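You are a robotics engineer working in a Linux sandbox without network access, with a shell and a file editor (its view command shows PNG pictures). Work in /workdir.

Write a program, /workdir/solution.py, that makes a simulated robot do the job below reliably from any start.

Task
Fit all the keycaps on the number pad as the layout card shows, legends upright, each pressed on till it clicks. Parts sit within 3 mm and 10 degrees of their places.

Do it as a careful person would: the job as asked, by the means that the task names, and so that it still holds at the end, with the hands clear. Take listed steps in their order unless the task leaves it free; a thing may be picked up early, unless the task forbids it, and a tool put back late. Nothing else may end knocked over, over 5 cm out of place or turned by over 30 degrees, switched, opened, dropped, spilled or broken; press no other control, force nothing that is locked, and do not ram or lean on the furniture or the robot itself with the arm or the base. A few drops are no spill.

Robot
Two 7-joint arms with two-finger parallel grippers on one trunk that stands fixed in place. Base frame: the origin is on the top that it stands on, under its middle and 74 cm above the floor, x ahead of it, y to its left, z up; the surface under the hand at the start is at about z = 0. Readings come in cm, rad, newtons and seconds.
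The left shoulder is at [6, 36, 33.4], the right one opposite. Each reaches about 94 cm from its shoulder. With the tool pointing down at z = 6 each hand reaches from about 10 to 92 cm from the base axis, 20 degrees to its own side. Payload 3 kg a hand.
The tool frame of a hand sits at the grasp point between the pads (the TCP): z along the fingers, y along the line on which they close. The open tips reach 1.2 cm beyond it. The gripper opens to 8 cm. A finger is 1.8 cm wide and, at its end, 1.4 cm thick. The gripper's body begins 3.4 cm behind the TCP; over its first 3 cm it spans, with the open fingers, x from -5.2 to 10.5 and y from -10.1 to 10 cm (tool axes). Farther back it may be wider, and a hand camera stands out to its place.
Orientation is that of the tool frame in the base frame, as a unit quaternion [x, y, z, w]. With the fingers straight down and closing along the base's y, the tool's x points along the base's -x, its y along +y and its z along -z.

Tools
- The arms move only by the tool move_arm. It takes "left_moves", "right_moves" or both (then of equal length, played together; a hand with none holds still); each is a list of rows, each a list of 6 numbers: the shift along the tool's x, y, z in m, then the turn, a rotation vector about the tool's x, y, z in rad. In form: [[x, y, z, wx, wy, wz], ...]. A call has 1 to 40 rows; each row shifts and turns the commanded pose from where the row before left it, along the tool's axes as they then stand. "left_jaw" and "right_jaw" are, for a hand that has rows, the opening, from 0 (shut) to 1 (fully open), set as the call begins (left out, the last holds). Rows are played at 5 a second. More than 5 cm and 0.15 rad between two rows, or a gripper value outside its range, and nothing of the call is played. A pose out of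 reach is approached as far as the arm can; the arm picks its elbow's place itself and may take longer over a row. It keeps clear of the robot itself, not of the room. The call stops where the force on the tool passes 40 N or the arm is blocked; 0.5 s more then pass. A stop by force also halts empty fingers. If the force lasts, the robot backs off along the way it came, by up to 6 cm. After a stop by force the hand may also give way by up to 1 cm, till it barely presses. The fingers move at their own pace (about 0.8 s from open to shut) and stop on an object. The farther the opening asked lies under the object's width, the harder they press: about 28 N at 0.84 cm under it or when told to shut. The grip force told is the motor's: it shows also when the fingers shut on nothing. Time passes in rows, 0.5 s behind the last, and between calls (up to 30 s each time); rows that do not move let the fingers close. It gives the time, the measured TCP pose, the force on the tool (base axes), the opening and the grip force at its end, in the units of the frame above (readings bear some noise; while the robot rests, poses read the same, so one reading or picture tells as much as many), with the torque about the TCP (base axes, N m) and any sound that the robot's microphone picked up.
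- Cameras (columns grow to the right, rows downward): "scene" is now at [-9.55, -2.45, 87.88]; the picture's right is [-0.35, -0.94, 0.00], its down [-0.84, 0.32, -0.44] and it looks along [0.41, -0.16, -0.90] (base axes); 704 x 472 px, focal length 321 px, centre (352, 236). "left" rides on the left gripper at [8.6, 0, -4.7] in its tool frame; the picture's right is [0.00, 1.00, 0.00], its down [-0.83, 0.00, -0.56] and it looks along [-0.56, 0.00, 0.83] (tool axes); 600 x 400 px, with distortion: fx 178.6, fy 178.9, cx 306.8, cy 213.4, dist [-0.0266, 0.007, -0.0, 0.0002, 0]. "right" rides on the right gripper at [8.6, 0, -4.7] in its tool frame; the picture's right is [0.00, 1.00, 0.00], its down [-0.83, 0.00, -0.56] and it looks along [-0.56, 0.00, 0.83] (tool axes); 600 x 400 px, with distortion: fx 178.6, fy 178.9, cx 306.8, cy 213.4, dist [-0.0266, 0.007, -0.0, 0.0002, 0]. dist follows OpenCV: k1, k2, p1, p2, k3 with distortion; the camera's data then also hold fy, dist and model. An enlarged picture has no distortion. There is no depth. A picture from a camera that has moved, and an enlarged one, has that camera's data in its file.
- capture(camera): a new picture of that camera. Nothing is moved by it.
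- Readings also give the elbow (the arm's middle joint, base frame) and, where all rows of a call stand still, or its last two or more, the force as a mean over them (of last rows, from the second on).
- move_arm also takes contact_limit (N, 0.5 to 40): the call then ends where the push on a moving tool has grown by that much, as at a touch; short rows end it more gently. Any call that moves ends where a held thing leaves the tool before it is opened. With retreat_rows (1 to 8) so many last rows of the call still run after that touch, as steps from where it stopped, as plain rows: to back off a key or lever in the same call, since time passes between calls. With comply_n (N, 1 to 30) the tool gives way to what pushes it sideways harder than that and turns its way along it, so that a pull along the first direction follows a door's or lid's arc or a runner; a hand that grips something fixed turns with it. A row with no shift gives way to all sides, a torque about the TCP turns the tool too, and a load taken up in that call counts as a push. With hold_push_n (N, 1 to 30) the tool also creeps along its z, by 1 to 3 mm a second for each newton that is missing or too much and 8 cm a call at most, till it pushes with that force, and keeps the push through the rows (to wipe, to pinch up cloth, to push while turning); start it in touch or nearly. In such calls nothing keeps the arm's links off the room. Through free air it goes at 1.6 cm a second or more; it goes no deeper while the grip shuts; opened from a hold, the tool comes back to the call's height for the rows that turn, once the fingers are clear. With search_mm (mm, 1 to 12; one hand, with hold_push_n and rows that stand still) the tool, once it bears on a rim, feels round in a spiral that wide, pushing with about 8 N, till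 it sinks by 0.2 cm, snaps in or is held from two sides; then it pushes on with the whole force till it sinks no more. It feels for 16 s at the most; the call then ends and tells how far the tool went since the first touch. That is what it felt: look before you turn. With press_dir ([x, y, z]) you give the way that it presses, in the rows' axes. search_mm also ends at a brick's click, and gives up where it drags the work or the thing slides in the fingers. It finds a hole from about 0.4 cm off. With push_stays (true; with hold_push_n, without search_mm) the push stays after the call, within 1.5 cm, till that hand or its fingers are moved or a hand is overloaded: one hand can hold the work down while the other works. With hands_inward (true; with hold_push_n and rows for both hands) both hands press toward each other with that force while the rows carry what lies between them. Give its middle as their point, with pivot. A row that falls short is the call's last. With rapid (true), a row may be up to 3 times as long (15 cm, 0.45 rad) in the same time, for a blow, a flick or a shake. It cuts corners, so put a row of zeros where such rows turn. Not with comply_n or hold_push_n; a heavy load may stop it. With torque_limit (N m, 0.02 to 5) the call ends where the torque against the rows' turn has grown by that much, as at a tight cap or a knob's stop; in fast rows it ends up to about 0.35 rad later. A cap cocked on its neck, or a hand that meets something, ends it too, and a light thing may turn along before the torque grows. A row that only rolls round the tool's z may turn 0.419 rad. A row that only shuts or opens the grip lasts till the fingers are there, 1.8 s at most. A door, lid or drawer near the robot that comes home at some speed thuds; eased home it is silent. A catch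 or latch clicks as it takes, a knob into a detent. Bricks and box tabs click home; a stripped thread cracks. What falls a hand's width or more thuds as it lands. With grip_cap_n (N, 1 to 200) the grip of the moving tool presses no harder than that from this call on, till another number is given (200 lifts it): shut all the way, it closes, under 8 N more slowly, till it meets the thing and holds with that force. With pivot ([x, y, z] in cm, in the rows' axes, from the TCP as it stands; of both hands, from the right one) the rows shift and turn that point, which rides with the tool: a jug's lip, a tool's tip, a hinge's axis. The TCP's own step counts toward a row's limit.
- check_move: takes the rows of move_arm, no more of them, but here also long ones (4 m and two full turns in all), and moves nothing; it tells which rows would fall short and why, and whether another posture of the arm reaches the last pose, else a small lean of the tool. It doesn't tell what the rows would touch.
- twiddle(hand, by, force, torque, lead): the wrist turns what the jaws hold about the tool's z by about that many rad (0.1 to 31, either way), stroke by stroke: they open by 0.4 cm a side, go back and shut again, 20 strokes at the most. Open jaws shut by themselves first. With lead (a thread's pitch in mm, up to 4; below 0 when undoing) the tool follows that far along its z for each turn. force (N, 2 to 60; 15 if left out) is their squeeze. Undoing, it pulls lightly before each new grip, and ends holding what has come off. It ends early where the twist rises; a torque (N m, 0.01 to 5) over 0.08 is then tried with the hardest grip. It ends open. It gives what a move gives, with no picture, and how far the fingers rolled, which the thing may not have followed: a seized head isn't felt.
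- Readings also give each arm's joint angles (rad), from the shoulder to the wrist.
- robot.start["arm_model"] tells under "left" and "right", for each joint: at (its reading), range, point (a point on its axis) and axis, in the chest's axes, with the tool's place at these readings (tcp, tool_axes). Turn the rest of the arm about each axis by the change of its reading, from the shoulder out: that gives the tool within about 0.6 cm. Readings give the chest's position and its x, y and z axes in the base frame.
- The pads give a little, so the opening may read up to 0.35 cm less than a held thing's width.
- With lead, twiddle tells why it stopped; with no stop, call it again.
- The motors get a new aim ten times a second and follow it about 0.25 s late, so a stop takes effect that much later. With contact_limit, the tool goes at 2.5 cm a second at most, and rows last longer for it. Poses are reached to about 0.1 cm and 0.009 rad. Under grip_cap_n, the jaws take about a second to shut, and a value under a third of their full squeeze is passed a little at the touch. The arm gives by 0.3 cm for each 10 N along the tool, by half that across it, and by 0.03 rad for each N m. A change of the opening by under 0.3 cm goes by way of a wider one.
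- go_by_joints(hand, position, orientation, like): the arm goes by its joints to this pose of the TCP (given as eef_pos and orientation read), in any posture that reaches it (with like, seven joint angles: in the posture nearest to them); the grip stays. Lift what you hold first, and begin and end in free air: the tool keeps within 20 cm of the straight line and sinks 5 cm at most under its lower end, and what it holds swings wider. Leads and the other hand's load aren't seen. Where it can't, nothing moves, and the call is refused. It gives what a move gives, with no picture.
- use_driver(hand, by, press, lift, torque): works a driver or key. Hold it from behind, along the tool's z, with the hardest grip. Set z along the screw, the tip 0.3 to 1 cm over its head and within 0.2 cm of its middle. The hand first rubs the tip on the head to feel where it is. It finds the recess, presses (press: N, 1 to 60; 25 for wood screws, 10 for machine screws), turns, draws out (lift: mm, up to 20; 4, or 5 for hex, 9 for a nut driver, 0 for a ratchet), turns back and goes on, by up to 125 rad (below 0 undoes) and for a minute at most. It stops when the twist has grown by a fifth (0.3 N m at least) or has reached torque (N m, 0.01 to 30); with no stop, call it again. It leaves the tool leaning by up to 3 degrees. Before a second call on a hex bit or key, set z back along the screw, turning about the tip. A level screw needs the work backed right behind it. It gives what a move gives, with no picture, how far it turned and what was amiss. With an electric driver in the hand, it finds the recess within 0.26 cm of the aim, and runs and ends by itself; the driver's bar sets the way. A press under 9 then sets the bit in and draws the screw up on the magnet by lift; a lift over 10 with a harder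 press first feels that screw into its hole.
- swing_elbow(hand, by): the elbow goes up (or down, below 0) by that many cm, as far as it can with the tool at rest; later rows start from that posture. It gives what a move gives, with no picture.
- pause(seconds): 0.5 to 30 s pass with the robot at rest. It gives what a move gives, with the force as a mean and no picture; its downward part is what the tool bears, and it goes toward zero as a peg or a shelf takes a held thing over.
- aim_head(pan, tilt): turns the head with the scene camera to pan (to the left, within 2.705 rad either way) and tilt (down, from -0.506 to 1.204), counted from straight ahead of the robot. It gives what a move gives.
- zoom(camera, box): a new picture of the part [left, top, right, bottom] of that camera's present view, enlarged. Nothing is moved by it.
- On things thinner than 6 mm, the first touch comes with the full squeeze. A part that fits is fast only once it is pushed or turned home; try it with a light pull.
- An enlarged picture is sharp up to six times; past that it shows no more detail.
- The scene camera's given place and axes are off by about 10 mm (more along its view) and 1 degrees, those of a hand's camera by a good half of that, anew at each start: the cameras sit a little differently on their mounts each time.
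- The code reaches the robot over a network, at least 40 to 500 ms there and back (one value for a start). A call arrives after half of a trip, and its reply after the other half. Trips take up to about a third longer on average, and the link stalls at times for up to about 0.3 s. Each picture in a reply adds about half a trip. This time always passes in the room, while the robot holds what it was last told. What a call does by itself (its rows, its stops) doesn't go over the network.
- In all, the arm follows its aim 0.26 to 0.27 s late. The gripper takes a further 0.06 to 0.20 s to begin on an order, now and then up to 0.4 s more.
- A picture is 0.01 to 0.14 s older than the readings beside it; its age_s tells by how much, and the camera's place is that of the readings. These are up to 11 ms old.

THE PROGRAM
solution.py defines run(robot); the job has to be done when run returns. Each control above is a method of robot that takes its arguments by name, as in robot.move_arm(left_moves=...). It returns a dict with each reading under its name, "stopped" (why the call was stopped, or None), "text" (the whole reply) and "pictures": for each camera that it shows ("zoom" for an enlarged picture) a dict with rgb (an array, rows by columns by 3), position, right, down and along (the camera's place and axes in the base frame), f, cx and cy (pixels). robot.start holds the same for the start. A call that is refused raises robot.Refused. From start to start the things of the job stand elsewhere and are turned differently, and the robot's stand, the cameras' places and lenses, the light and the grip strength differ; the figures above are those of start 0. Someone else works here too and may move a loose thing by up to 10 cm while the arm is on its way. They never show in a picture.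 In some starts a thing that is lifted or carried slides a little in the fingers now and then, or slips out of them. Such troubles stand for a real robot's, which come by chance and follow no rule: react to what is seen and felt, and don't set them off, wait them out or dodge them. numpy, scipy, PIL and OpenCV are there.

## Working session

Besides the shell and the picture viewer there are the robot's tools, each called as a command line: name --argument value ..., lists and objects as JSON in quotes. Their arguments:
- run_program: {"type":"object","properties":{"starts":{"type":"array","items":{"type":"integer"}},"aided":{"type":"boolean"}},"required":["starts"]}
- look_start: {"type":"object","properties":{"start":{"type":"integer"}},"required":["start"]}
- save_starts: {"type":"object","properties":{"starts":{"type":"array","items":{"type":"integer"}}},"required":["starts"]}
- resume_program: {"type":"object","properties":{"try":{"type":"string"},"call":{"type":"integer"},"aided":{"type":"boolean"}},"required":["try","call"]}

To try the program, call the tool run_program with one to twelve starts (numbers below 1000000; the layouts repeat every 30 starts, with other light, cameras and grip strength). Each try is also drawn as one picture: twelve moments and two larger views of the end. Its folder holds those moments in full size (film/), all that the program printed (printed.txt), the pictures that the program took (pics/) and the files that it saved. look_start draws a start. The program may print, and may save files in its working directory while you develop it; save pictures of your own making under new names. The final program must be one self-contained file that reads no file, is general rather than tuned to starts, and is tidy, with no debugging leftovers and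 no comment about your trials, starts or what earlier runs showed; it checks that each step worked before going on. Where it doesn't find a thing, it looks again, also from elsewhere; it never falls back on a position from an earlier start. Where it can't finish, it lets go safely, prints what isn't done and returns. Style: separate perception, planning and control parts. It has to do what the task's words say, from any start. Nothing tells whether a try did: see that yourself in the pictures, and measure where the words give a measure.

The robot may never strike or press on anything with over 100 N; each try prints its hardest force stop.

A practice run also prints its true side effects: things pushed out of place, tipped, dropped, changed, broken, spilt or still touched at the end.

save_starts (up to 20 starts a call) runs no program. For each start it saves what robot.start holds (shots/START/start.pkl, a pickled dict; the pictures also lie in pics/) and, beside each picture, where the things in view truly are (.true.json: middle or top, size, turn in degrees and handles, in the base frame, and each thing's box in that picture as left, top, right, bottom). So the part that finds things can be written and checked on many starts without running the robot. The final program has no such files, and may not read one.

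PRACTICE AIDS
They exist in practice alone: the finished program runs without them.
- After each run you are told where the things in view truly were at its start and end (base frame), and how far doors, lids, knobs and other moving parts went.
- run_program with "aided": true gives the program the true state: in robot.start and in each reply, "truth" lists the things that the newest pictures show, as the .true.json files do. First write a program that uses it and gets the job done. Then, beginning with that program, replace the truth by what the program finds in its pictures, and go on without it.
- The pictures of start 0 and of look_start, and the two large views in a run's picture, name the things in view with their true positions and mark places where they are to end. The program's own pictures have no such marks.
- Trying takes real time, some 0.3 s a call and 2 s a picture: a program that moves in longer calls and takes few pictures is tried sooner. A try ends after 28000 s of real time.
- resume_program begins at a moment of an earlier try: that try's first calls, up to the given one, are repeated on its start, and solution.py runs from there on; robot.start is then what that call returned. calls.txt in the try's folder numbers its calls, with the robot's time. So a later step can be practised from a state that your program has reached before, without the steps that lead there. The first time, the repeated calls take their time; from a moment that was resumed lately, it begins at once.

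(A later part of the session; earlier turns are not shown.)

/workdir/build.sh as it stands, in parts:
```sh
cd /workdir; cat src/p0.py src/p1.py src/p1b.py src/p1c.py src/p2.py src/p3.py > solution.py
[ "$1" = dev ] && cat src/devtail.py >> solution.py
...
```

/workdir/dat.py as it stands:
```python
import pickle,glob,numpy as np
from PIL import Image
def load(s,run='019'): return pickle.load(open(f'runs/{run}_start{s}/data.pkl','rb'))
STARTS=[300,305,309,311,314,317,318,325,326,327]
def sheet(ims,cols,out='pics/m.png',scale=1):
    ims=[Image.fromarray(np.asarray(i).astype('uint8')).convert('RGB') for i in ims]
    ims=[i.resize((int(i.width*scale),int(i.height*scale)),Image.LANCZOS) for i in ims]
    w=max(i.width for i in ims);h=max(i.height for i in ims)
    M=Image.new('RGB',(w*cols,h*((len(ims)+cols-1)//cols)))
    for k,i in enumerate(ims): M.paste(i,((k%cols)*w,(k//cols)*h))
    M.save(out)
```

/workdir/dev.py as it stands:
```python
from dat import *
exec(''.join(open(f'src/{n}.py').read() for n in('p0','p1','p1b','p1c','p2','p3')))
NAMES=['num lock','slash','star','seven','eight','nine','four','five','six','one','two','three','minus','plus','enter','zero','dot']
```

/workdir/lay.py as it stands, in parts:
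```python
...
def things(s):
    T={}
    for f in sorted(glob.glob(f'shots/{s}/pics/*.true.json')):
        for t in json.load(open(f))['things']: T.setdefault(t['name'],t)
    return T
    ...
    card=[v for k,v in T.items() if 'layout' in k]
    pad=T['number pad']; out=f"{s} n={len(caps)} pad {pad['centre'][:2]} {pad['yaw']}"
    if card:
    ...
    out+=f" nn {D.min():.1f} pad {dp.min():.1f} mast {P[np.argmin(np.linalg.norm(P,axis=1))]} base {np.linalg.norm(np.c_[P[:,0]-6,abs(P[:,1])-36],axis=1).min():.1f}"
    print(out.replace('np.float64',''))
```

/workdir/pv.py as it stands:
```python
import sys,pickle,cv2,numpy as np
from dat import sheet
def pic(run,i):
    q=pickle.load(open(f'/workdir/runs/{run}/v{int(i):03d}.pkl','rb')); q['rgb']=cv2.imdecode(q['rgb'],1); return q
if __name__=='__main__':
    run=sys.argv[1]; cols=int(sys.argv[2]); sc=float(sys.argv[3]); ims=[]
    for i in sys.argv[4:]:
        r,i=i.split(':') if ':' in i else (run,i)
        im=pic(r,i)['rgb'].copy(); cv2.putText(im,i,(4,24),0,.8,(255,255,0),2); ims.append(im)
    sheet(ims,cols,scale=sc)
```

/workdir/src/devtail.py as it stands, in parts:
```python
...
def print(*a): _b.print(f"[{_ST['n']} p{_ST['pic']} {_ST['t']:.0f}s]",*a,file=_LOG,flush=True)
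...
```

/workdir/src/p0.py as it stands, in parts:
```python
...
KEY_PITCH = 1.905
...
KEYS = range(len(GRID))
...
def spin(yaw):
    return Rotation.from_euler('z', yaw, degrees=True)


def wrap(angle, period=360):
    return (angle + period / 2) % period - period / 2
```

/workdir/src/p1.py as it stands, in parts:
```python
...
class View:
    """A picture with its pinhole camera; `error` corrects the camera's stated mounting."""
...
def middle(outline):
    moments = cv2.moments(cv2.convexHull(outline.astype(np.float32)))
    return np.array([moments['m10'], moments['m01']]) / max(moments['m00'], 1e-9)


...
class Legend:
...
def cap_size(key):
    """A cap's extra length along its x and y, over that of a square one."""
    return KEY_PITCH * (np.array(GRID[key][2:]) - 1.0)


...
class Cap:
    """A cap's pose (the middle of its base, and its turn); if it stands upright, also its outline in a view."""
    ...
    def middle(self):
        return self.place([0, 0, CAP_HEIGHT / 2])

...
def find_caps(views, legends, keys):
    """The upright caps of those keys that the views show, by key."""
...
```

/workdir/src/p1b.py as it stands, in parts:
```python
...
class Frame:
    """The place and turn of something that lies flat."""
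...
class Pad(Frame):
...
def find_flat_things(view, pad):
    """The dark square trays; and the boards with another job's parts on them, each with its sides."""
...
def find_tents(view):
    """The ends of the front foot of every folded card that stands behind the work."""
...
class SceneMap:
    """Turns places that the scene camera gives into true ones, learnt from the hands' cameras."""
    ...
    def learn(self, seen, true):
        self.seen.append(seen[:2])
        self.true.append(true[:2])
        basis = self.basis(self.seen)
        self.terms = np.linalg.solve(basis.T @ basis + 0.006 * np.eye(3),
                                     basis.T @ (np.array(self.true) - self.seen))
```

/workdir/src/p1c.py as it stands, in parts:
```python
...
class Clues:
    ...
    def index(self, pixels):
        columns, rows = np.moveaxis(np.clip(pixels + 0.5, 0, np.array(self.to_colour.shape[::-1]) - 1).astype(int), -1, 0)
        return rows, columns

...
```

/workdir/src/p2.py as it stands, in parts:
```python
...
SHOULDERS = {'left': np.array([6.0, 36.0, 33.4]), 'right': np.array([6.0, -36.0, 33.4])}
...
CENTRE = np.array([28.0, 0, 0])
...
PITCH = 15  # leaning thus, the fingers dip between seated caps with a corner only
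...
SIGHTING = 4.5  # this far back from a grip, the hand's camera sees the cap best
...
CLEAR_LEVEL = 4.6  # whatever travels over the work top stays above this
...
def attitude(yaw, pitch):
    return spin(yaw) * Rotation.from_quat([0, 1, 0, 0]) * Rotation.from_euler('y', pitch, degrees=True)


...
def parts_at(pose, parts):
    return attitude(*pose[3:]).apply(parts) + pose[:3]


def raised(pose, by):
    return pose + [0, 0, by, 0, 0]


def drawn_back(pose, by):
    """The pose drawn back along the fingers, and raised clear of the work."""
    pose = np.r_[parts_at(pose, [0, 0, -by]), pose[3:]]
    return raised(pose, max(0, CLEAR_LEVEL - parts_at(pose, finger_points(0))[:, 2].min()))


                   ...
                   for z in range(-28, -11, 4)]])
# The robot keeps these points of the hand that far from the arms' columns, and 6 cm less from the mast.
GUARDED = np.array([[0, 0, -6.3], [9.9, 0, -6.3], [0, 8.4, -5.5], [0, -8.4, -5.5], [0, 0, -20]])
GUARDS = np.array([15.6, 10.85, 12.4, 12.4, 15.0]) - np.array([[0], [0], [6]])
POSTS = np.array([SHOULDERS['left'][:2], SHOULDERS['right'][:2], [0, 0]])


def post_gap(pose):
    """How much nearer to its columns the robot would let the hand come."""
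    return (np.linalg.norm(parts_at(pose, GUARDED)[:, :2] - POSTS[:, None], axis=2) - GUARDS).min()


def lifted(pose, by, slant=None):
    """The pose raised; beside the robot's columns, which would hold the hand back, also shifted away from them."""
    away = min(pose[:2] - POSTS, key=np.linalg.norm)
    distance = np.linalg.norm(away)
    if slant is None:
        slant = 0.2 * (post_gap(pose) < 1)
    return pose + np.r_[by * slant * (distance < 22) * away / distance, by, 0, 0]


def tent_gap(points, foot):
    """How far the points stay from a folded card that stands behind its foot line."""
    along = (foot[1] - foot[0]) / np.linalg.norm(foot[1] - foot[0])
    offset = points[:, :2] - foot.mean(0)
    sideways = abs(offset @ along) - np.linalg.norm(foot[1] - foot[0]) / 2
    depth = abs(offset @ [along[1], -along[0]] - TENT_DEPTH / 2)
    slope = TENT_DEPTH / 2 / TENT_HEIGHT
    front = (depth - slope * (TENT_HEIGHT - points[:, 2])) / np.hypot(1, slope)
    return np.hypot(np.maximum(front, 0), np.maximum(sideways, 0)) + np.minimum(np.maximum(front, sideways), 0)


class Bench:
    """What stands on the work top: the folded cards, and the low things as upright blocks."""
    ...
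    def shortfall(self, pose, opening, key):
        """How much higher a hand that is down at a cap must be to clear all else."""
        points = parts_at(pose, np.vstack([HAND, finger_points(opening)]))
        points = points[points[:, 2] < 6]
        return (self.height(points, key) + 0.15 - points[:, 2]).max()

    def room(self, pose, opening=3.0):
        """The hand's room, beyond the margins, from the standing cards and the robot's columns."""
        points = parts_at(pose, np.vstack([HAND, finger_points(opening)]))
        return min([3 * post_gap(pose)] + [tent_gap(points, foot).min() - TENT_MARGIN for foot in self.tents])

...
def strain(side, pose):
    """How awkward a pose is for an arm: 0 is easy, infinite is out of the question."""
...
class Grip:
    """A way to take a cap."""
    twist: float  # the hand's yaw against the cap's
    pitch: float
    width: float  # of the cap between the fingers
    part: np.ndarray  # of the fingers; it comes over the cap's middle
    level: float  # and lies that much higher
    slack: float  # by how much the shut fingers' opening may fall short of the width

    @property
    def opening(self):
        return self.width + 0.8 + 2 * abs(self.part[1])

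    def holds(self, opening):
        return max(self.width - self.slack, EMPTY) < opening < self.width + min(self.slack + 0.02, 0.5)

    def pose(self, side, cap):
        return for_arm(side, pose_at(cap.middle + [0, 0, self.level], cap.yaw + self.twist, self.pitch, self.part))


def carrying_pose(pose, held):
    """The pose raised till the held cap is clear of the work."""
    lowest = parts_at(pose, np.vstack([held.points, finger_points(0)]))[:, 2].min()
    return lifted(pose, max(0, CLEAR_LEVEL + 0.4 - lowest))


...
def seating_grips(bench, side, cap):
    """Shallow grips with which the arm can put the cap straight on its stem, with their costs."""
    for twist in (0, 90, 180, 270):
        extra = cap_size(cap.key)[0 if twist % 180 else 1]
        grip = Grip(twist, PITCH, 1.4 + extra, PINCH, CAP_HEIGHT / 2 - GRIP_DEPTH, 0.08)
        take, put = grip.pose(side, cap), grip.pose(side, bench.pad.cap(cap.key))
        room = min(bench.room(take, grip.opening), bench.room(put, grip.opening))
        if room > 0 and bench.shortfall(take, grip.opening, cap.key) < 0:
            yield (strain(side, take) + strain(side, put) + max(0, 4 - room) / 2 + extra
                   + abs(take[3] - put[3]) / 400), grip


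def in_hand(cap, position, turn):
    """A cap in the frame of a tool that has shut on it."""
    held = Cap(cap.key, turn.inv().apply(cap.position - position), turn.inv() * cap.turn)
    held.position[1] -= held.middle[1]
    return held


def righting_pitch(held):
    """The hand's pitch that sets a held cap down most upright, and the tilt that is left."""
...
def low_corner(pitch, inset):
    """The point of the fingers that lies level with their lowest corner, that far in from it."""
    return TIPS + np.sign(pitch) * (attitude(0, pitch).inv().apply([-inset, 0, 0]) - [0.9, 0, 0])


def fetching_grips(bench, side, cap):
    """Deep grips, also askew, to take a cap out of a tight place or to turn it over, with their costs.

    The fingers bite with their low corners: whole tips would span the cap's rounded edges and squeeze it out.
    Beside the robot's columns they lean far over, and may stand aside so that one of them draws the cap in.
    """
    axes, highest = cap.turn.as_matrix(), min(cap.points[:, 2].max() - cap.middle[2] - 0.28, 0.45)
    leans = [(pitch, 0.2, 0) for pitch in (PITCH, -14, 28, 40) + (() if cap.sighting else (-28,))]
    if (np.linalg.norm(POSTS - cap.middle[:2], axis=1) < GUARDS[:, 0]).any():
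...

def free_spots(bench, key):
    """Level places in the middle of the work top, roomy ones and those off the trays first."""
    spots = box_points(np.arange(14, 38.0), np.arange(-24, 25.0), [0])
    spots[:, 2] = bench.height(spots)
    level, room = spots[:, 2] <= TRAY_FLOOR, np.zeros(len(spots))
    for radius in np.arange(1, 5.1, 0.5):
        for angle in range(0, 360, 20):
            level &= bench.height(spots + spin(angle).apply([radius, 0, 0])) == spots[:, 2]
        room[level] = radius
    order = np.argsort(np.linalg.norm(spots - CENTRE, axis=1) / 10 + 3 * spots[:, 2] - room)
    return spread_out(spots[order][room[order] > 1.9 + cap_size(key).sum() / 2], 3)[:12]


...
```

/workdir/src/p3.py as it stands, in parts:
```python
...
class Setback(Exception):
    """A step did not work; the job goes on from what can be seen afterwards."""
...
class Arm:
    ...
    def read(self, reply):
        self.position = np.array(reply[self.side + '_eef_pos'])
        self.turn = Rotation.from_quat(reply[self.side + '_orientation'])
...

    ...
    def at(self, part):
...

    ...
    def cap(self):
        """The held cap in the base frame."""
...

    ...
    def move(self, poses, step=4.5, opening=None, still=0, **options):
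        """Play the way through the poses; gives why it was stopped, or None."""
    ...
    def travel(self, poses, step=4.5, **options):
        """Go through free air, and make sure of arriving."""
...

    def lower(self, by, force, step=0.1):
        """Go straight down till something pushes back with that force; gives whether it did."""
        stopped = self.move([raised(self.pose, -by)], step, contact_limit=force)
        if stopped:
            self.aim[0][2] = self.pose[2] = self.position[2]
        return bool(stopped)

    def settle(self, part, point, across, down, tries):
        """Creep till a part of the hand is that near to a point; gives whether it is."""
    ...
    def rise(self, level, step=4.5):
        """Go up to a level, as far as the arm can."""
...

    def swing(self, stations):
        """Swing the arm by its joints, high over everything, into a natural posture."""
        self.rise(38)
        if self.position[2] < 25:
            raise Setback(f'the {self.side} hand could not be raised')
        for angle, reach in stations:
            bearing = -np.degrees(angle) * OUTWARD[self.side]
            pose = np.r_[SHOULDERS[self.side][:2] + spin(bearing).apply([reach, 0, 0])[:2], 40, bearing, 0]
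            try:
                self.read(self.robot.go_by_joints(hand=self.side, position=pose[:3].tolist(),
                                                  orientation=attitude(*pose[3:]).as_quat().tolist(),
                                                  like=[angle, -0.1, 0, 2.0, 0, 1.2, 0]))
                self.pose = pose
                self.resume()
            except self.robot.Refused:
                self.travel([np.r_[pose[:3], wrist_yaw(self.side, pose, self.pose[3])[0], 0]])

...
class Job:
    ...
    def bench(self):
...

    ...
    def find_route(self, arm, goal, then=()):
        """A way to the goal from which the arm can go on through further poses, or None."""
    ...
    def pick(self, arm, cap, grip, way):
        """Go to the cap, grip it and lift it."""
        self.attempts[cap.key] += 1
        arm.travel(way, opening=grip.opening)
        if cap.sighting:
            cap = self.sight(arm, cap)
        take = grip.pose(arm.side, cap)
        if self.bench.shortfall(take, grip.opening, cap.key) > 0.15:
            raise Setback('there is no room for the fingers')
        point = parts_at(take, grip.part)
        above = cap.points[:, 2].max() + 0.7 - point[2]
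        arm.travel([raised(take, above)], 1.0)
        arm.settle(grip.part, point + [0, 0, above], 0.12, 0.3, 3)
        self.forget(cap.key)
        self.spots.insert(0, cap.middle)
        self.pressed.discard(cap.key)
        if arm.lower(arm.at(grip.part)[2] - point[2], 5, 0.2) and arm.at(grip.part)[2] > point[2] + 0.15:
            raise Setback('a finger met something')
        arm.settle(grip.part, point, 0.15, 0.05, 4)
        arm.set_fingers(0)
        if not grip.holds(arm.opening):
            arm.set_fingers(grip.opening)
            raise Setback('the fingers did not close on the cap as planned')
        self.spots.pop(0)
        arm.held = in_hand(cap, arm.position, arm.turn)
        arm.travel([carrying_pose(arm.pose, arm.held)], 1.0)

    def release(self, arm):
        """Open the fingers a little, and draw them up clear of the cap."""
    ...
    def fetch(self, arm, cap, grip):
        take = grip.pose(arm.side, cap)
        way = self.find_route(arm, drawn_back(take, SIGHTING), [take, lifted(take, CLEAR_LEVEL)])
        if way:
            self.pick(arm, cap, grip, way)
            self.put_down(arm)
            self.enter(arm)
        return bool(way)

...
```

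```bash
cd /workdir && cp -r src old/src_035 && python3 - <<'E'
import re
p=open('src/p2.py').read()
a=p.index("# The robot keeps these points"); b=p.index("def tent_gap")
p=p[:a]+'''# The robot keeps these points of the hand that far from the arms' columns, and 6 cm less from the mast.
GUARDED = np.array([[0, 0, -6.3], [0, 0, -20], [9.85, 1.1, -4.75], [9.85, -1.1, -4.75], [0, 8.4, -5.5], [0, -8.4, -5.5]])
GUARDS = [15.6, 15.0, 10.2, 10.2, 12.4, 12.4]
FINGER_GUARD = [1.2, 1.8, 2.7, 3.7], [11.1, 11.85, 12.6, 12.95]  # the same for the fingers, by their height
POSTS = np.array([SHOULDERS['left'][:2], SHOULDERS['right'][:2], [0, 0]])
POST_RELIEF = np.array([0, 0, 6])


def post_gap(pose, opening=2.0):
    """How much nearer to its columns the robot would let the hand come."""
    points = parts_at(pose, np.vstack([GUARDED, [[-0.9, way * (opening / 2 + 0.7), -0.5] for way in (1, -1)]]))
    guards = np.r_[GUARDS, np.interp(points[-2:, 2], *FINGER_GUARD)]
    return (np.linalg.norm(points[:, :2] - POSTS[:, None], axis=2) + POST_RELIEF[:, None] - guards).min()


def from_post(point):
    """A point's offset from the nearest column."""
    offsets = point[:2] - POSTS
    return offsets[(np.linalg.norm(offsets, axis=1) + POST_RELIEF).argmin()]


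def lifted(pose, by, slant=None):
    """The pose raised; beside the robot's columns, which would hold the hand back, also shifted away from them."""
    away = from_post(pose)
    distance = np.linalg.norm(away)
    if slant is None:
        slant = 0.2 * (post_gap(pose) < 1)
    return pose + np.r_[by * slant * (distance < 22) * away / distance, by, 0, 0]


'''+p[b:]
p=p.replace('''def raised(pose, by):
    return pose + [0, 0, by, 0, 0]
''','''def raised(pose, by, slant=0):
    """The pose raised; with a slant also moved backward, by so much for each cm."""
    return pose + np.r_[by * spin(pose[3]).apply([slant, 0, 1]), 0, 0]
''')
p=p.replace("min([3 * post_gap(pose)] +","min([3 * post_gap(pose, opening)] +")
p=p.replace('''    slack: float  # by how much the shut fingers' opening may fall short of the width
''','''    slack: float  # by how much the shut fingers' opening may fall short of the width
    slant: float = 0  # of the way down to the cap and up again
''')
p=p.replace('''        room = min(bench.room(take, grip.opening), bench.room(put, grip.opening))
''','''        room = min(bench.room(pose, grip.opening) for pose in (take, raised(take, 3), put))
''')
a=p.index("def fetching_grips"); b=p.index("def free_spots")
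p=p[:a]+'''def leans(cap, heading, askew):
    """The pitch, the inset of the low corner and the fingers' offset to one side for deep grips.

    Beside the robot's columns the fingers lean far over, and may stand aside so that one of them draws the cap in.
    Leaning so, they would squeeze out a cap that stands askew, unless that finger has pushed it straight.
    """
    options = [(pitch, 0.2, 0) for pitch in (PITCH, -14, 28, 40) + (() if cap.sighting else (-28,))]
    away = from_post(cap.middle)
    off_line = wrap(heading - np.degrees(np.arctan2(away[1], away[0])))
    if np.linalg.norm(away) < GUARDS[0] and abs(off_line) < 52:
        options += [(pitch, inset, aside * np.sign(off_line)) for pitch in range(42, 58, 2)
                    for inset in (0.2, 0.45) for aside in (0, 1.3, 2.4)]
    return [(pitch, inset, aside) for pitch, inset, aside in options if pitch < 40 or askew < 16 + 10 * abs(aside)]


def fetching_grips(bench, side, cap):
    """Deep grips, also askew, to take a cap out of a tight place or to turn it over, with their costs.

    The fingers bite with their low corners: whole tips would span the cap's rounded edges and squeeze it out.
    """
    axes, highest = cap.turn.as_matrix(), min(cap.points[:, 2].max() - cap.middle[2] - 0.28, 0.45)
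    for twist in range(0, 360, 15):
        closing = spin(cap.yaw + twist).apply([0, 1, 0])
        askew = np.degrees(np.arccos(min(abs(closing @ axes).max(), 1)))
        lengthwise = abs(closing @ axes[:, :2]) @ cap_size(cap.key) / KEY_PITCH
        if lengthwise > 0.6 and askew > 25:
            continue
        width = np.ptp(cap.points @ closing) + (0 if cap.sighting else 0.2)
        for pitch, inset, aside in leans(cap, cap.yaw + twist, askew):
            grip = Grip(twist, pitch, width, low_corner(pitch, inset) + [0, aside, 0], -0.2 if pitch > 40 else -0.1, 3)
            take = grip.pose(side, cap)
            if grip.opening > 7.9 or post_gap(take, grip.opening) < -0.2:
                continue
            grip.slant = 1.5 * (pitch >= 40 and post_gap(raised(take, 3), grip.opening) < 0.5)
            sweep = np.linspace(width, grip.opening, 1 + int(2 * abs(aside))) if aside else [grip.opening]
            grip.level += max(0, *(bench.shortfall(raised(take, by, grip.slant), opening, cap.key)
                                   for opening in sweep for by in ((0, 0.6, 1.2) if grip.slant else (0,))))
            if grip.level > highest:
                continue
            take = grip.pose(side, cap)
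            room = min(bench.room(pose, grip.opening)
                       for pose in (take, raised(take, 1.5, grip.slant), drawn_back(take, SIGHTING)))
            if room > -0.6:
                tilt = righting_pitch(in_hand(cap, take[:3], attitude(*take[3:])))[1]
                yield (strain(side, take) + 1.5 * max(0, 2 - room) + askew / 15 + 3 * inset + abs(aside) / 3
                       + abs(pitch) / 40 + tilt / 20 + 4 * grip.level + lengthwise * axes[2, 2]), grip


'''+p[b:]
open('src/p2.py','w').write(p)

p=open('src/p3.py').read()
p=p.replace('''    def lower(self, by, force, step=0.1):
        """Go straight down till something pushes back with that force; gives whether it did."""
        stopped = self.move([raised(self.pose, -by)], step, contact_limit=force)
        if stopped:
            self.aim[0][2] = self.pose[2] = self.position[2]
        return bool(stopped)
''','''    def lower(self, by, force, step=0.1, slant=0):
        """Go down till something pushes back with that force; gives whether it did."""
        stopped = self.move([raised(self.pose, -by, slant)], step, contact_limit=force)
        if stopped:
            back = raised(self.pose, self.position[2] - self.pose[2], slant) - self.pose
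            self.aim, self.pose = (self.aim[0] + back[:3], self.aim[1]), self.pose + back
        return bool(stopped)
''')
p=p.replace('''        self.rise(38)
        if self.position[2] < 25:
            raise Setback(f'the {self.side} hand could not be raised')
''','''        self.rise(38)
        if self.position[2] < 12:
            raise Setback(f'the {self.side} hand could not be raised')
        if self.position[2] < 30:
            self.move([self.pose + np.r_[np.clip(CENTRE[:2] - self.pose[:2], -8, 8), 0, 0, 0]], still=1)
            self.rise(38)
''')
p=p.replace('''        arm.travel([raised(take, above)], 1.0)
        arm.settle(grip.part, point + [0, 0, above], 0.12, 0.3, 3)
''','''        start = raised(take, above, grip.slant)
        arm.travel([start], 1.0)
        arm.settle(grip.part, parts_at(start, grip.part), 0.12, 0.3, 3)
''')
p=p.replace("if arm.lower(arm.at(grip.part)[2] - point[2], 5, 0.2) and","if arm.lower(arm.at(grip.part)[2] - point[2], 5, 0.2, grip.slant) and")
p=p.replace('''        arm.travel([carrying_pose(arm.pose, arm.held)], 1.0)

    def release''','''        clear = raised(arm.pose, 1.2, grip.slant)
        arm.travel([clear, carrying_pose(clear, arm.held)], 1.0)

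    def release''')
p=p.replace('''        way = self.find_route(arm, drawn_back(take, SIGHTING), [take, lifted(take, CLEAR_LEVEL)])
''','''        clear = raised(take, 1.2, grip.slant)
        way = self.find_route(arm, drawn_back(take, SIGHTING), [clear, take, clear, lifted(clear, CLEAR_LEVEL - 1)])
''')
open('src/p3.py','w').write(p)
E
python3 v15.py
```

```text
5 17 seen
5 slash [29.9 14.9] 43 1.1 [(1.2, 'l', -125, 0, 40, 0, -0.1, 3.62), (1.6, 'r', 70, 15, 15, 0, -0.1, 2.66), (1.8, 'l', -125, 0, 28, 0, 0.06, 3.43)]
5 eight [ 14.4 -19.6] 29 0.8 [(0.6, 'l', -112, 0, -14, 0, -0.1, 3.96), (1.6, 'l', -97, 15, -14, 0, -0.1, 3.9), (1.6, 'l', -127, 75, -14, 0, -0.1, 3.95)]
5 six [13.3 26. ] 106 6.5 [(2.4, 'l', -36, 0, 52, 1, -0.2, 0.62), (2.5, 'l', -36, 0, 50, 2, -0.2, 0.7), (2.5, 'l', -36, 0, 52, 2, -0.2, 1.07)]
9 17 seen
9 star [ 12.  -25.5] 154 10.7 [(2.3, 'r', 33, 0, 54, -1, -0.2, 0.85), (2.6, 'r', 33, 0, 50, -2, -0.2, 0.79), (2.6, 'r', 33, 0, 52, -2, -0.2, 1.12)]
9 two [ 44.2 -16.3] 36 1.8 [(1.2, 'l', -168, 0, 40, 0, -0.1, 0.83), (1.4, 'r', 12, 0, -14, 0, -0.1, 0.48), (1.6, 'l', 12, 0, -14, 0, -0.1, 0.48)]
9 three [ 3.8 24.8] 22 3.6 [(4.5, 'l', -66, 15, 54, 2, -0.2, 1.22), (4.7, 'l', -66, 15, 54, 2, -0.2, 1.04), (4.8, 'l', -66, 15, 52, 2, -0.2, 0.92)]
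9 plus [ 7.4 -7.3] 109 4.2 [(0.6, 'l', 132, 0, -14, 0, -0.1, 1.93), (0.9, 'l', -48, 0, 42, 0, -0.2, 2.39), (0.9, 'l', -48, 0, 44, 0, -0.2, 2.79)]
14 17 seen
14 slash [17.3 33.9] 11 3.9 [(6.4, 'l', -3, 15, 54, 2, 0.13, 0.51), (6.8, 'l', -3, 15, 54, 2, 0.13, 0.27), (7.2, 'l', -3, 15, 52, 2, -0.12, 0.1)]
14 eight [ 4.2 22. ] 0 1.2 []
17 17 seen
17 num lock [17.8 35.8] 10 8.6 [(6.7, 'l', -41, 15, 42, -2, -0.2, 0.24), (7.1, 'l', -41, 15, 44, -2, -0.09, 0.46), (7.4, 'l', -41, 15, 44, -2, -0.09, 0.33)]
17 star [ 18.9 -24.5] 17 0.7 [(0.6, 'l', -169, 0, -14, 0, -0.1, 2.67), (1.5, 'l', -154, 15, -14, 0, -0.1, 2.78), (1.6, 'l', -94, 75, -14, 0, -0.1, 1.41)]
17 nine [42.9 19.1] 19 1.7 [(1.9, 'r', 159, 0, 40, 0, -0.1, 0.49), (2.2, 'r', 174, 15, 40, 0, -0.1, 0.7), (2.8, 'l', -21, 0, -14, 0, -0.1, 0.17)]
17 one [40. 13.] 14 1.0 [(1.6, 'l', -4, 75, -14, 0, -0.1, 1.26), (1.6, 'r', -4, 75, -14, 0, -0.1, 1.26), (1.9, 'r', 176, 75, 28, 0, -0.1, 0.85)]
17 two [42.3  2.7] 19 1.8 [(1.2, 'r', 167, 0, 40, 0, -0.1, 0.65), (1.7, 'l', 167, 0, 40, 0, -0.1, 0.65), (1.9, 'l', -13, 0, -14, 0, -0.1, 0.36)]
324 enter [ 9.1 25.1] 16 1.4 [(5.1, 'l', -92, 0, 56, -1, -0.03, 0.6), (5.4, 'l', -92, 0, 56, -1, -0.03, 0.37), (6.1, 'l', -77, 15, 56, 0, -0.03, 0.5)]
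327 four [  7.8 -24.9] 22 2.7 [(4.3, 'r', 86, 0, 56, 2, -0.03, 0.62), (4.7, 'r', 86, 0, 56, 0, -0.03, 0.37), (4.7, 'r', 86, 0, 56, 2, -0.03, 0.38)]
327 minus [  8.4 -19.2] 19 0.7 [(0.6, 'l', -105, 0, -14, 0, -0.1, 2.5), (1.6, 'l', -120, 75, -14, 0, -0.1, 2.43), (1.6, 'l', -90, 15, -14, 0, -0.1, 2.5)]
327 enter [5.9 7.2] 162 3.6 [(0.6, 'r', -144, 0, -14, 0, -0.1, 0.82), (0.9, 'r', 36, 0, 42, 0, -0.2, 1.15), (0.9, 'r', 36, 0, 44, 0, -0.2, 1.54)]
303 star [ 17.3 -31. ] 111 4.3 [(2.2, 'r', 33, 0, 54, 0, -0.1, 0.73), (2.5, 'r', 33, 0, 52, 2, -0.2, 0.77), (2.5, 'r', 33, 0, 54, 2, -0.2, 1.17)]
321 one [16.8 22.2] 21 0.7 [(0.6, 'r', 126, 0, -14, 0, -0.1, 3.06), (1.6, 'r', 141, 15, -14, 0, -0.1, 3.04), (1.6, 'r', 111, 75, -14, 0, -0.1, 3.02)]
321 plus [ 11.3 -24.9] 61 2.9 [(1.8, 'r', 71, 0, 54, 0, -0.2, 0.72), (2.2, 'r', 71, 0, 54, 1, -0.2, 0.83), (2.5, 'r', 71, 0, 54, 0, -0.2, 0.97)]
313 num lock [11.4 24.4] 47 3.9 [(2.4, 'l', -54, 0, 52, 0, -0.2, 0.96), (2.4, 'l', -54, 0, 54, 0, -0.2, 1.38), (2.8, 'l', -54, 0, 50, 1, -0.2, 0.78)]
320 eight [ 23.2 -32. ] 24 0.8 [(1.1, 'l', -175, 0, -14, 0, -0.1, 3.19), (1.8, 'r', 5, 0, 40, 0, -0.1, 3.14), (1.9, 'l', -160, 15, -14, 0, -0.1, 3.19)]
320 nine [15.1 26.8] 245 8.7 [(1.8, 'l', -16, 0, 52, 0, -0.2, 0.69), (2.2, 'l', -16, 0, 50, 1, -0.2, 1.03), (2.2, 'l', -16, 0, 52, 1, -0.2, 1.38)]
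320 six [20.4 32.9] 210 5.6 [(1.5, 'l', 15, 0, 50, 0, -0.2, 2.11), (1.5, 'l', 15, 0, 52, 0, -0.2, 2.49), (1.5, 'l', 15, 0, 54, 0, -0.2, 2.87)]
```

```bash
cd /workdir && cat > v29.py <<'E'
from dev import *
from pv import pic
import lay,sys
def bench(s,run='026'):
    T0=lay.things(s%30); p=T0['number pad']; pad=Pad(*p['centre'][:2],p['yaw'])
    caps={k:Cap(k,np.array(T0[n+' keycap']['centre'])-[0,0,.6],spin(T0[n+' keycap']['yaw']),(1,1)) for k,n in enumerate(NAMES) if n+' keycap' in T0}
    vs=[View(pic(f'{run}_start{s}',i)) for i in range(1,20)]; i=max(i for i,v in enumerate(vs) if v.f<400 and v.position[2]>70); wide=vs[i]
    L=[Legend(*l) for l in pickle.load(open(f'runs/{run}_start{s}/legends.pkl','rb'))]
    seen=find_caps(vs[i+1:i+13],L,set(KEYS)); M=SceneMap()
    for k in seen:
        if k in caps: M.learn(seen[k].position,caps[k].position)
    tents=[M(f) for f in find_tents(wide)]; trays,boards=find_flat_things(wide,pad)
    trays=[Frame(*M([t.x,t.y]),t.yaw) for t in trays]; boards=[(Frame(*M([t.x,t.y]),t.yaw),sd) for t,sd in boards]
    print(trays,boards)
    return tents,trays,boards,pad,caps
if __name__=='__main__':
    s=int(sys.argv[1]); k=NAMES.index(sys.argv[2]); tents,trays,boards,pad,caps=bench(s); c=caps[k]; B=Bench(tents,trays,boards,pad,set(),{k:c})
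    for side in SHOULDERS:
      for tw in range(0,360,15):
        ask=abs(wrap(tw,90))
        for pitch,inset,aside in leans(c,c.yaw+tw,ask):
            g=Grip(tw,pitch,np.ptp(c.points@spin(c.yaw+tw).apply([0,1,0])),low_corner(pitch,inset)+[0,aside,0],-.2,3); t=g.pose(side,c)
            if post_gap(t,g.opening)>-.5 and inset<.3 and side=='left': print(side,round(wrap(c.yaw+tw)),ask,pitch,aside,'gap',round(post_gap(t,g.opening),2),round(post_gap(raised(t,1.5,1.5),g.opening),2),round(post_gap(drawn_back(t,SIGHTING),g.opening),2),'short',[round(B.shortfall(raised(t,b,1.5),g.opening,k),2) for b in (0,.6,1.2)],'strain',round(strain(side,t),1))
E
python3 v29.py 14 eight | sed 's/np.float64//g' | cut -c1-400; python3 v29.py 14 slash | sed 's/np.float64//g'| tail -n +2;  python3 v29.py 17 'num lock' | sed 's/np.float64//g'
```

```text
[Frame(x=(29.91595218571306), y=(25.69440346608605), yaw=90.0), Frame(x=(29.97574332616096), y=(-8.323342602122974), yaw=90.0)] [(Frame(x=(41.96395521854099), y=(48.147247343121485), yaw=90.0), array([19.5 , 13.75])), (Frame(x=(28.53312290087138), y=(48.325460275132585), yaw=90.0), array([17.5 ,  6.75]))]
left 78 0.0 -14 0 gap -0.35 -2.59 0.74 short [(-0.22), (-0.82), (-1.42)] strain inf
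left 93 15.0 -14 0 gap -0.36 -2.57 0.71 short [(-0.22), (-0.82), (-1.42)] strain inf
left 108 30.0 -14 0 gap -0.45 -2.85 0.3 short [(-0.22), (-0.82), (-1.42)] strain inf
left -147 45.0 28 0 gap -0.48 0.63 0.57 short [(-0.22), (-0.82), (-1.42)] strain inf
left -132 30.0 42 -2.4 gap 1.69 0.74 0.52 short [(-0.22), (-0.82), (-1.42)] strain 1.1
left -132 30.0 44 -2.4 gap 1.41 0.57 0.37 short [(-0.22), (-0.82), (-1.42)] strain 0.9
left -132 30.0 46 -2.4 gap 1.17 0.43 0.26 short [(-0.22), (-0.82), (-1.42)] strain 0.8
left -132 30.0 48 -2.4 gap 0.96 0.33 0.21 short [(-0.22), (-0.82), (-1.42)] strain 0.6
left -132 30.0 50 -2.4 gap 0.77 0.26 0.2 short [(-0.22), (-0.82), (-1.42)] strain 0.5
left -132 30.0 52 -2.4 gap 0.62 0.22 0.23 short [(-0.22), (-0.82), (-1.42)] strain 0.4
left -132 30.0 54 -2.4 gap 0.49 0.2 0.29 short [(-0.07), (-0.67), (-1.27)] strain 0.2
left -132 30.0 56 -2.4 gap 0.39 0.21 0.38 short [(0.17), (-0.43), (-1.03)] strain 0.1
left -117 15.0 40 0 gap -0.41 -0.25 -0.69 short [(-0.22), (-0.82), (-1.42)] strain 1.2
left -117 15.0 42 -0.0 gap -0.04 -0.65 -1.13 short [(-0.22), (-0.82), (-1.42)] strain 1.1
left -117 15.0 42 -1.3 gap 0.23 -1.57 -2.12 short [(-0.22), (-0.82), (-1.42)] strain 1.0
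left -117 15.0 42 -2.4 gap -0.31 -2.25 -2.86 short [(-0.22), (-0.82), (-1.42)] strain 1.0
left -117 15.0 44 -0.0 gap 0.34 -1.01 -1.53 short [(-0.22), (-0.82), (-1.42)] strain 0.9
left -117 15.0 44 -1.3 gap -0.24 -1.98 -2.57 short [(-0.22), (-0.82), (-1.42)] strain 0.9
left -117 15.0 46 -0.0 gap 0.15 -1.34 -1.87 short [(-0.22), (-0.82), (-1.42)] strain 0.8
left -117 15.0 48 -0.0 gap -0.23 -1.63 -2.15 short [(-0.22), (-0.82), (-1.42)] strain 0.6
left -102 0.0 40 0 gap -0.34 -1.98 -2.62 short [(-0.22), (-0.82), (-1.42)] strain 1.1
left -102 0.0 42 -0.0 gap -0.31 -2.56 -3.32 short [(-0.22), (-0.82), (-1.42)] strain 1.0
left -102 0.0 42 -1.3 gap -0.28 -2.52 -3.27 short [(-0.22), (-0.82), (-1.42)] strain 1.0
left -102 0.0 42 -2.4 gap -0.11 -2.29 -3.01 short [(-0.22), (-0.82), (-1.42)] strain 1.0
left -87 15.0 40 0 gap -0.42 -0.69 -1.17 short [(-0.22), (-0.82), (-1.42)] strain 1.1
left -87 15.0 42 0.0 gap -0.02 -1.12 -1.67 short [(-0.22), (-0.82), (-1.42)] strain 1.0
left -87 15.0 42 1.3 gap -0.01 -1.94 -2.55 short [(-0.22), (-0.82), (-1.42)] strain 1.0
left -87 15.0 42 2.4 gap -0.44 -2.51 -3.18 short [(-0.22), (-0.82), (-1.42)] strain 1.0
left -87 15.0 44 0.0 gap 0.19 -1.53 -2.11 short [(-0.22), (-0.82), (-1.42)] strain 0.9
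left -87 15.0 46 0.0 gap -0.25 -1.9 -2.51 short [(-0.22), (-0.82), (-1.42)] strain 0.7
left -72 30.0 42 2.4 gap 1.26 0.16 -0.12 short [(-0.22), (-0.82), (-1.42)] strain 1.0
left -72 30.0 44 2.4 gap 0.95 -0.05 -0.32 short [(-0.22), (-0.82), (-1.42)] strain 0.9
left -72 30.0 46 2.4 gap 0.67 -0.23 -0.46 short [(-0.22), (-0.82), (-1.42)] strain 0.7
left -72 30.0 48 2.4 gap 0.42 -0.37 -0.56 short [(-0.22), (-0.82), (-1.42)] strain 0.6
left -72 30.0 50 2.4 gap 0.2 -0.47 -0.6 short [(-0.22), (-0.82), (-1.42)] strain 0.4
left -72 30.0 52 2.4 gap 0.01 -0.54 -0.6 short [(-0.22), (-0.82), (-1.42)] strain 0.3
left -72 30.0 54 2.4 gap -0.15 -0.59 -0.57 short [(-0.07), (-0.67), (-1.27)] strain 0.2
left -72 30.0 56 2.4 gap -0.28 -0.61 -0.49 short [(0.17), (-0.43), (-1.03)] strain 0.0
left 63 15.0 -14 0 gap -0.41 -2.71 0.54 short [(-0.22), (-0.82), (-1.42)] strain inf
left -18 0.0 52 -1.3 gap -0.39 1.84 3.12 short [(0.58), (-0.02), (-0.47)] strain 0.7
left -18 0.0 52 -2.4 gap -0.14 2.04 3.3 short [(0.58), (0.13), (-0.47)] strain 0.7
left -18 0.0 54 -0.0 gap -0.1 2.15 3.54 short [(0.83), (0.23), (-0.31)] strain 0.6
left -18 0.0 54 -1.3 gap 0.03 2.26 3.64 short [(0.83), (0.29), (-0.31)] strain 0.5
left -18 0.0 54 -2.4 gap 0.27 2.45 3.67 short [(0.83), (0.29), (-0.31)] strain 0.5
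left -18 0.0 56 -0.0 gap 0.32 2.57 3.79 short [(1.07), (0.47), (-0.15)] strain 0.4
left -18 0.0 56 -1.3 gap 0.45 2.62 3.79 short [(1.07), (0.47), (-0.13)] strain 0.4
left -18 0.0 56 -2.4 gap 0.68 2.62 3.79 short [(1.07), (0.47), (-0.13)] strain 0.4
left -3 15.0 52 1.3 gap -0.39 1.84 3.12 short [(0.58), (-0.02), (-0.62)] strain 0.7
left -3 15.0 52 2.4 gap -0.14 2.04 3.31 short [(0.08), (-0.52), (-1.12)] strain 0.7
left -3 15.0 54 0.0 gap -0.1 2.15 3.54 short [(0.83), (0.23), (-0.37)] strain 0.6
left -3 15.0 54 1.3 gap 0.03 2.26 3.64 short [(0.83), (0.23), (-0.37)] strain 0.5
left -3 15.0 54 2.4 gap 0.27 2.45 3.67 short [(0.33), (-0.27), (-0.87)] strain 0.5
left -3 15.0 56 0.0 gap 0.32 2.57 3.8 short [(1.07), (0.47), (-0.13)] strain 0.4
left -3 15.0 56 1.3 gap 0.45 2.63 3.8 short [(1.07), (0.47), (-0.13)] strain 0.4
left -3 15.0 56 2.4 gap 0.68 2.63 3.8 short [(0.57), (-0.03), (-0.63)] strain 0.4
left 12 30.0 48 2.4 gap -0.34 1.57 2.54 short [(0.08), (-0.52), (-0.52)] strain 1.0
left 12 30.0 50 2.4 gap 0.01 1.83 2.76 short [(0.33), (-0.27), (-0.52)] strain 0.8
left 12 30.0 52 2.4 gap 0.36 1.88 2.89 short [(0.58), (-0.02), (-0.52)] strain 0.7
left 12 30.0 54 2.4 gap 0.72 1.94 3.02 short [(0.83), (0.23), (-0.37)] strain 0.5
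left 12 30.0 56 2.4 gap 1.09 1.99 3.15 short [(1.07), (0.47), (-0.13)] strain 0.4
left -48 30.0 42 -2.4 gap -0.35 0.8 1.32 short [(-0.22), (-0.82), (-1.42)] strain inf
left -48 30.0 44 -2.4 gap -0.12 0.85 1.47 short [(-0.22), (-0.82), (-1.42)] strain 1.3
left -48 30.0 46 -2.4 gap 0.01 0.91 1.61 short [(-0.22), (-0.82), (-1.42)] strain 1.2
left -48 30.0 48 -2.4 gap 0.1 0.96 1.75 short [(-0.22), (-0.82), (-1.42)] strain 1.0
left -48 30.0 50 -2.4 gap 0.19 1.01 1.89 short [(-0.17), (-0.77), (-1.37)] strain 0.9
left -48 30.0 52 -2.4 gap 0.28 1.07 2.02 short [(0.08), (-0.52), (-1.12)] strain 0.8
left -48 30.0 54 -2.4 gap 0.37 1.12 2.14 short [(0.33), (-0.27), (-0.87)] strain 0.6
left -48 30.0 56 -2.4 gap 0.47 1.16 2.26 short [(0.57), (-0.03), (-0.63)] strain 0.5
left -33 15.0 48 -2.4 gap -0.34 1.57 2.54 short [(0.42), (-0.18), (-0.78)] strain 1.0
left -33 15.0 50 -2.4 gap 0.0 1.85 2.78 short [(0.57), (-0.03), (-0.63)] strain 0.8
left -33 15.0 52 -1.3 gap -0.19 1.85 2.91 short [(0.73), (-0.52), (-1.12)] strain 0.7
left -33 15.0 52 -2.4 gap 0.36 1.9 2.91 short [(0.73), (0.13), (-0.47)] strain 0.7
left -33 15.0 54 -0.0 gap -0.32 1.83 3.04 short [(0.33), (-0.27), (-0.87)] strain 0.6
left -33 15.0 54 -1.3 gap 0.19 1.96 3.04 short [(0.89), (-0.27), (-0.87)] strain 0.6
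left -33 15.0 54 -2.4 gap 0.72 1.96 3.04 short [(0.89), (0.29), (-0.31)] strain 0.5
left -33 15.0 56 -0.0 gap 0.08 2.01 3.16 short [(0.57), (-0.03), (-0.63)] strain 0.5
left -33 15.0 56 -1.3 gap 0.57 2.01 3.16 short [(1.05), (-0.03), (-0.63)] strain 0.4
left -33 15.0 56 -2.4 gap 1.08 2.01 3.16 short [(1.07), (0.45), (-0.15)] strain 0.4
[Frame(x=(30.127579969393437), y=(20.6163734441135), yaw=90.0), Frame(x=(28.58980682490139), y=(-12.542875257996641), yaw=90.0)] [(Frame(x=(41.78564207601887), y=(43.125624625996295), yaw=90.0), array([19.25, 13.75])), (Frame(x=(28.607330375100826), y=(43.87974639679342), yaw=90.0), array([17.75,  7.25]))]
left 34 0.0 42 2.4 gap -0.23 1.24 1.79 short [(0.68), (0.44), (-0.16)] strain 1.4
left 34 0.0 44 2.4 gap 0.02 1.39 2.01 short [(0.68), (0.69), (0.09)] strain 1.2
left 34 0.0 46 2.4 gap 0.27 1.45 2.15 short [(0.75), (0.93), (0.33)] strain 1.1
left 34 0.0 48 1.3 gap -0.26 1.46 2.29 short [(1.03), (1.18), (0.58)] strain 1.0
left 34 0.0 48 2.4 gap 0.54 1.5 2.29 short [(1.03), (1.18), (0.58)] strain 1.0
left 34 0.0 50 1.3 gap 0.05 1.55 2.43 short [(1.3), (1.43), (0.83)] strain 0.9
left 34 0.0 50 2.4 gap 0.72 1.55 2.43 short [(1.3), (1.43), (0.83)] strain 0.8
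left 34 0.0 52 0.0 gap -0.45 1.46 2.56 short [(0.84), (0.98), (1.08)] strain 0.8
left 34 0.0 52 1.3 gap 0.36 1.6 2.56 short [(1.58), (1.68), (1.08)] strain 0.8
left 34 0.0 52 2.4 gap 0.81 1.6 2.56 short [(1.58), (1.68), (1.08)] strain 0.7
left 34 0.0 54 0.0 gap -0.1 1.65 2.68 short [(1.16), (1.26), (1.33)] strain 0.7
left 34 0.0 54 1.3 gap 0.69 1.65 2.68 short [(1.86), (1.93), (1.33)] strain 0.6
left 34 0.0 54 2.4 gap 0.9 1.65 2.68 short [(1.86), (1.93), (1.33)] strain 0.6
left 34 0.0 56 0.0 gap 0.26 1.7 2.8 short [(2.14), (1.54), (1.57)] strain 0.5
left 34 0.0 56 1.3 gap 0.99 1.7 2.8 short [(2.14), (2.17), (1.57)] strain 0.5
left 34 0.0 56 2.4 gap 0.99 1.7 2.8 short [(2.14), (2.17), (1.57)] strain 0.4
left 49 15.0 42 2.4 gap -0.4 0.36 0.82 short [(1.04), (0.44), (-0.16)] strain inf
left 49 15.0 44 1.3 gap -0.44 0.42 0.96 short [(-0.22), (-0.12), (0.09)] strain inf
left 49 15.0 44 2.4 gap -0.3 0.42 0.96 short [(1.29), (0.69), (0.09)] strain 1.4
left 49 15.0 46 1.3 gap -0.26 0.47 1.09 short [(-0.08), (0.93), (0.33)] strain 1.3
left 49 15.0 46 2.4 gap -0.21 0.47 1.09 short [(1.53), (0.93), (0.33)] strain 1.2
left 49 15.0 48 1.3 gap -0.12 0.52 1.22 short [(0.22), (1.18), (0.58)] strain 1.2
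left 49 15.0 48 2.4 gap -0.12 0.52 1.22 short [(1.78), (1.18), (0.58)] strain 1.1
left 49 15.0 50 1.3 gap -0.04 0.57 1.34 short [(1.3), (1.43), (0.83)] strain 1.0
left 49 15.0 50 2.4 gap -0.04 0.57 1.34 short [(2.03), (1.43), (0.83)] strain 1.0
left 49 15.0 52 0.0 gap -0.33 0.61 1.46 short [(-0.02), (0.24), (0.38)] strain 1.0
left 49 15.0 52 1.3 gap 0.05 0.61 1.46 short [(1.58), (1.68), (1.08)] strain 0.9
left 49 15.0 52 2.4 gap 0.05 0.61 1.46 short [(2.28), (1.68), (1.08)] strain 0.8
left 49 15.0 54 0.0 gap -0.08 0.66 1.58 short [(0.33), (0.56), (0.66)] strain 0.8
left 49 15.0 54 1.3 gap 0.14 0.66 1.58 short [(1.86), (1.93), (1.33)] strain 0.8
left 49 15.0 54 2.4 gap 0.14 0.66 1.58 short [(2.53), (1.93), (1.33)] strain 0.7
left 49 15.0 56 0.0 gap 0.19 0.71 1.69 short [(0.69), (0.87), (0.94)] strain 0.7
left 49 15.0 56 1.3 gap 0.23 0.71 1.69 short [(2.14), (2.17), (1.57)] strain 0.6
left 49 15.0 56 2.4 gap 0.23 0.71 1.69 short [(2.77), (2.17), (1.57)] strain 0.6
left -41 15.0 42 -2.4 gap 0.06 0.99 1.49 short [(-0.03), (-0.63), (-1.23)] strain inf
left -41 15.0 44 -2.4 gap 0.15 1.04 1.64 short [(0.11), (-0.49), (-1.09)] strain 1.3
left -41 15.0 46 -1.3 gap -0.34 1.09 1.78 short [(0.26), (-0.34), (-0.94)] strain 1.2
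left -41 15.0 46 -2.4 gap 0.24 1.09 1.78 short [(0.26), (-0.34), (-0.94)] strain 1.2
left -41 15.0 48 -1.3 gap -0.08 1.15 1.92 short [(0.42), (-0.18), (-0.78)] strain 1.1
left -41 15.0 48 -2.4 gap 0.33 1.15 1.92 short [(0.42), (-0.18), (-0.78)] strain 1.0
left -41 15.0 50 -1.3 gap 0.2 1.2 2.05 short [(0.57), (-0.03), (-0.63)] strain 0.9
left -41 15.0 50 -2.4 gap 0.42 1.2 2.05 short [(0.57), (-0.03), (-0.63)] strain 0.9
left -41 15.0 52 -0.0 gap -0.43 1.25 2.18 short [(0.73), (0.13), (-0.47)] strain 0.9
left -41 15.0 52 -1.3 gap 0.48 1.25 2.18 short [(0.73), (0.13), (-0.47)] strain 0.8
left -41 15.0 52 -2.4 gap 0.51 1.25 2.18 short [(0.73), (0.13), (-0.47)] strain 0.7
left -41 15.0 54 -0.0 gap -0.11 1.3 2.3 short [(0.89), (0.29), (-0.31)] strain 0.7
left -41 15.0 54 -1.3 gap 0.6 1.3 2.3 short [(0.89), (0.29), (-0.31)] strain 0.7
left -41 15.0 54 -2.4 gap 0.6 1.3 2.3 short [(0.89), (0.29), (-0.31)] strain 0.6
left -41 15.0 56 -0.0 gap 0.23 1.35 2.41 short [(1.07), (0.47), (-0.13)] strain 0.6
left -41 15.0 56 -1.3 gap 0.69 1.35 2.41 short [(1.05), (0.47), (-0.13)] strain 0.5
left -41 15.0 56 -2.4 gap 0.69 1.35 2.41 short [(1.05), (0.45), (-0.13)] strain 0.5
left -26 30.0 46 -2.4 gap -0.25 1.58 2.42 short [(1.53), (0.93), (0.33)] strain 1.1
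left -26 30.0 48 -2.4 gap 0.07 1.93 2.78 short [(1.78), (1.18), (0.58)] strain 0.9
left -26 30.0 50 -2.4 gap 0.41 2.0 2.92 short [(2.03), (1.43), (0.83)] strain 0.8
left -26 30.0 52 -2.4 gap 0.75 2.06 3.06 short [(2.28), (1.68), (1.08)] strain 0.6
left -26 30.0 54 -2.4 gap 1.1 2.11 3.19 short [(2.53), (1.93), (1.33)] strain 0.5
left -26 30.0 56 -2.4 gap 1.35 2.16 3.31 short [(2.77), (2.17), (1.57)] strain 0.4
left 4 30.0 50 2.4 gap -0.32 1.88 3.06 short [(0.53), (0.7), (0.83)] strain 0.8
left 4 30.0 52 2.4 gap 0.09 2.3 3.57 short [(0.84), (0.98), (1.08)] strain 0.6
left 4 30.0 54 2.4 gap 0.51 2.71 4.07 short [(1.16), (1.26), (1.33)] strain 0.5
left 4 30.0 56 2.4 gap 0.92 3.03 4.19 short [(1.47), (1.54), (1.57)] strain 0.3
left 19 15.0 46 2.4 gap -0.5 1.45 2.33 short [(0.75), (0.93), (0.33)] strain 1.0
left 19 15.0 48 2.4 gap -0.15 1.82 2.81 short [(1.03), (1.18), (0.58)] strain 0.9
left 19 15.0 50 1.3 gap -0.31 1.76 2.89 short [(0.53), (0.7), (0.83)] strain 0.8
left 19 15.0 50 2.4 gap 0.21 2.19 3.2 short [(1.3), (1.43), (0.83)] strain 0.8
left 19 15.0 52 0.0 gap -0.39 1.78 3.04 short [(0.84), (0.98), (1.08)] strain 0.7
left 19 15.0 52 1.3 gap 0.07 2.16 3.33 short [(0.84), (0.98), (1.08)] strain 0.7
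left 19 15.0 52 2.4 gap 0.57 2.32 3.33 short [(1.58), (1.68), (1.08)] strain 0.6
left 19 15.0 54 0.0 gap 0.02 2.19 3.46 short [(1.16), (1.26), (1.33)] strain 0.6
left 19 15.0 54 1.3 gap 0.46 2.37 3.46 short [(1.16), (1.26), (1.33)] strain 0.5
left 19 15.0 54 2.4 gap 0.94 2.37 3.46 short [(1.86), (1.93), (1.33)] strain 0.5
left 19 15.0 56 0.0 gap 0.43 2.42 3.59 short [(1.47), (1.54), (1.57)] strain 0.4
left 19 15.0 56 1.3 gap 0.86 2.42 3.59 short [(1.47), (1.54), (1.57)] strain 0.4
left 19 15.0 56 2.4 gap 1.32 2.42 3.59 short [(2.14), (2.17), (1.57)] strain 0.3
```

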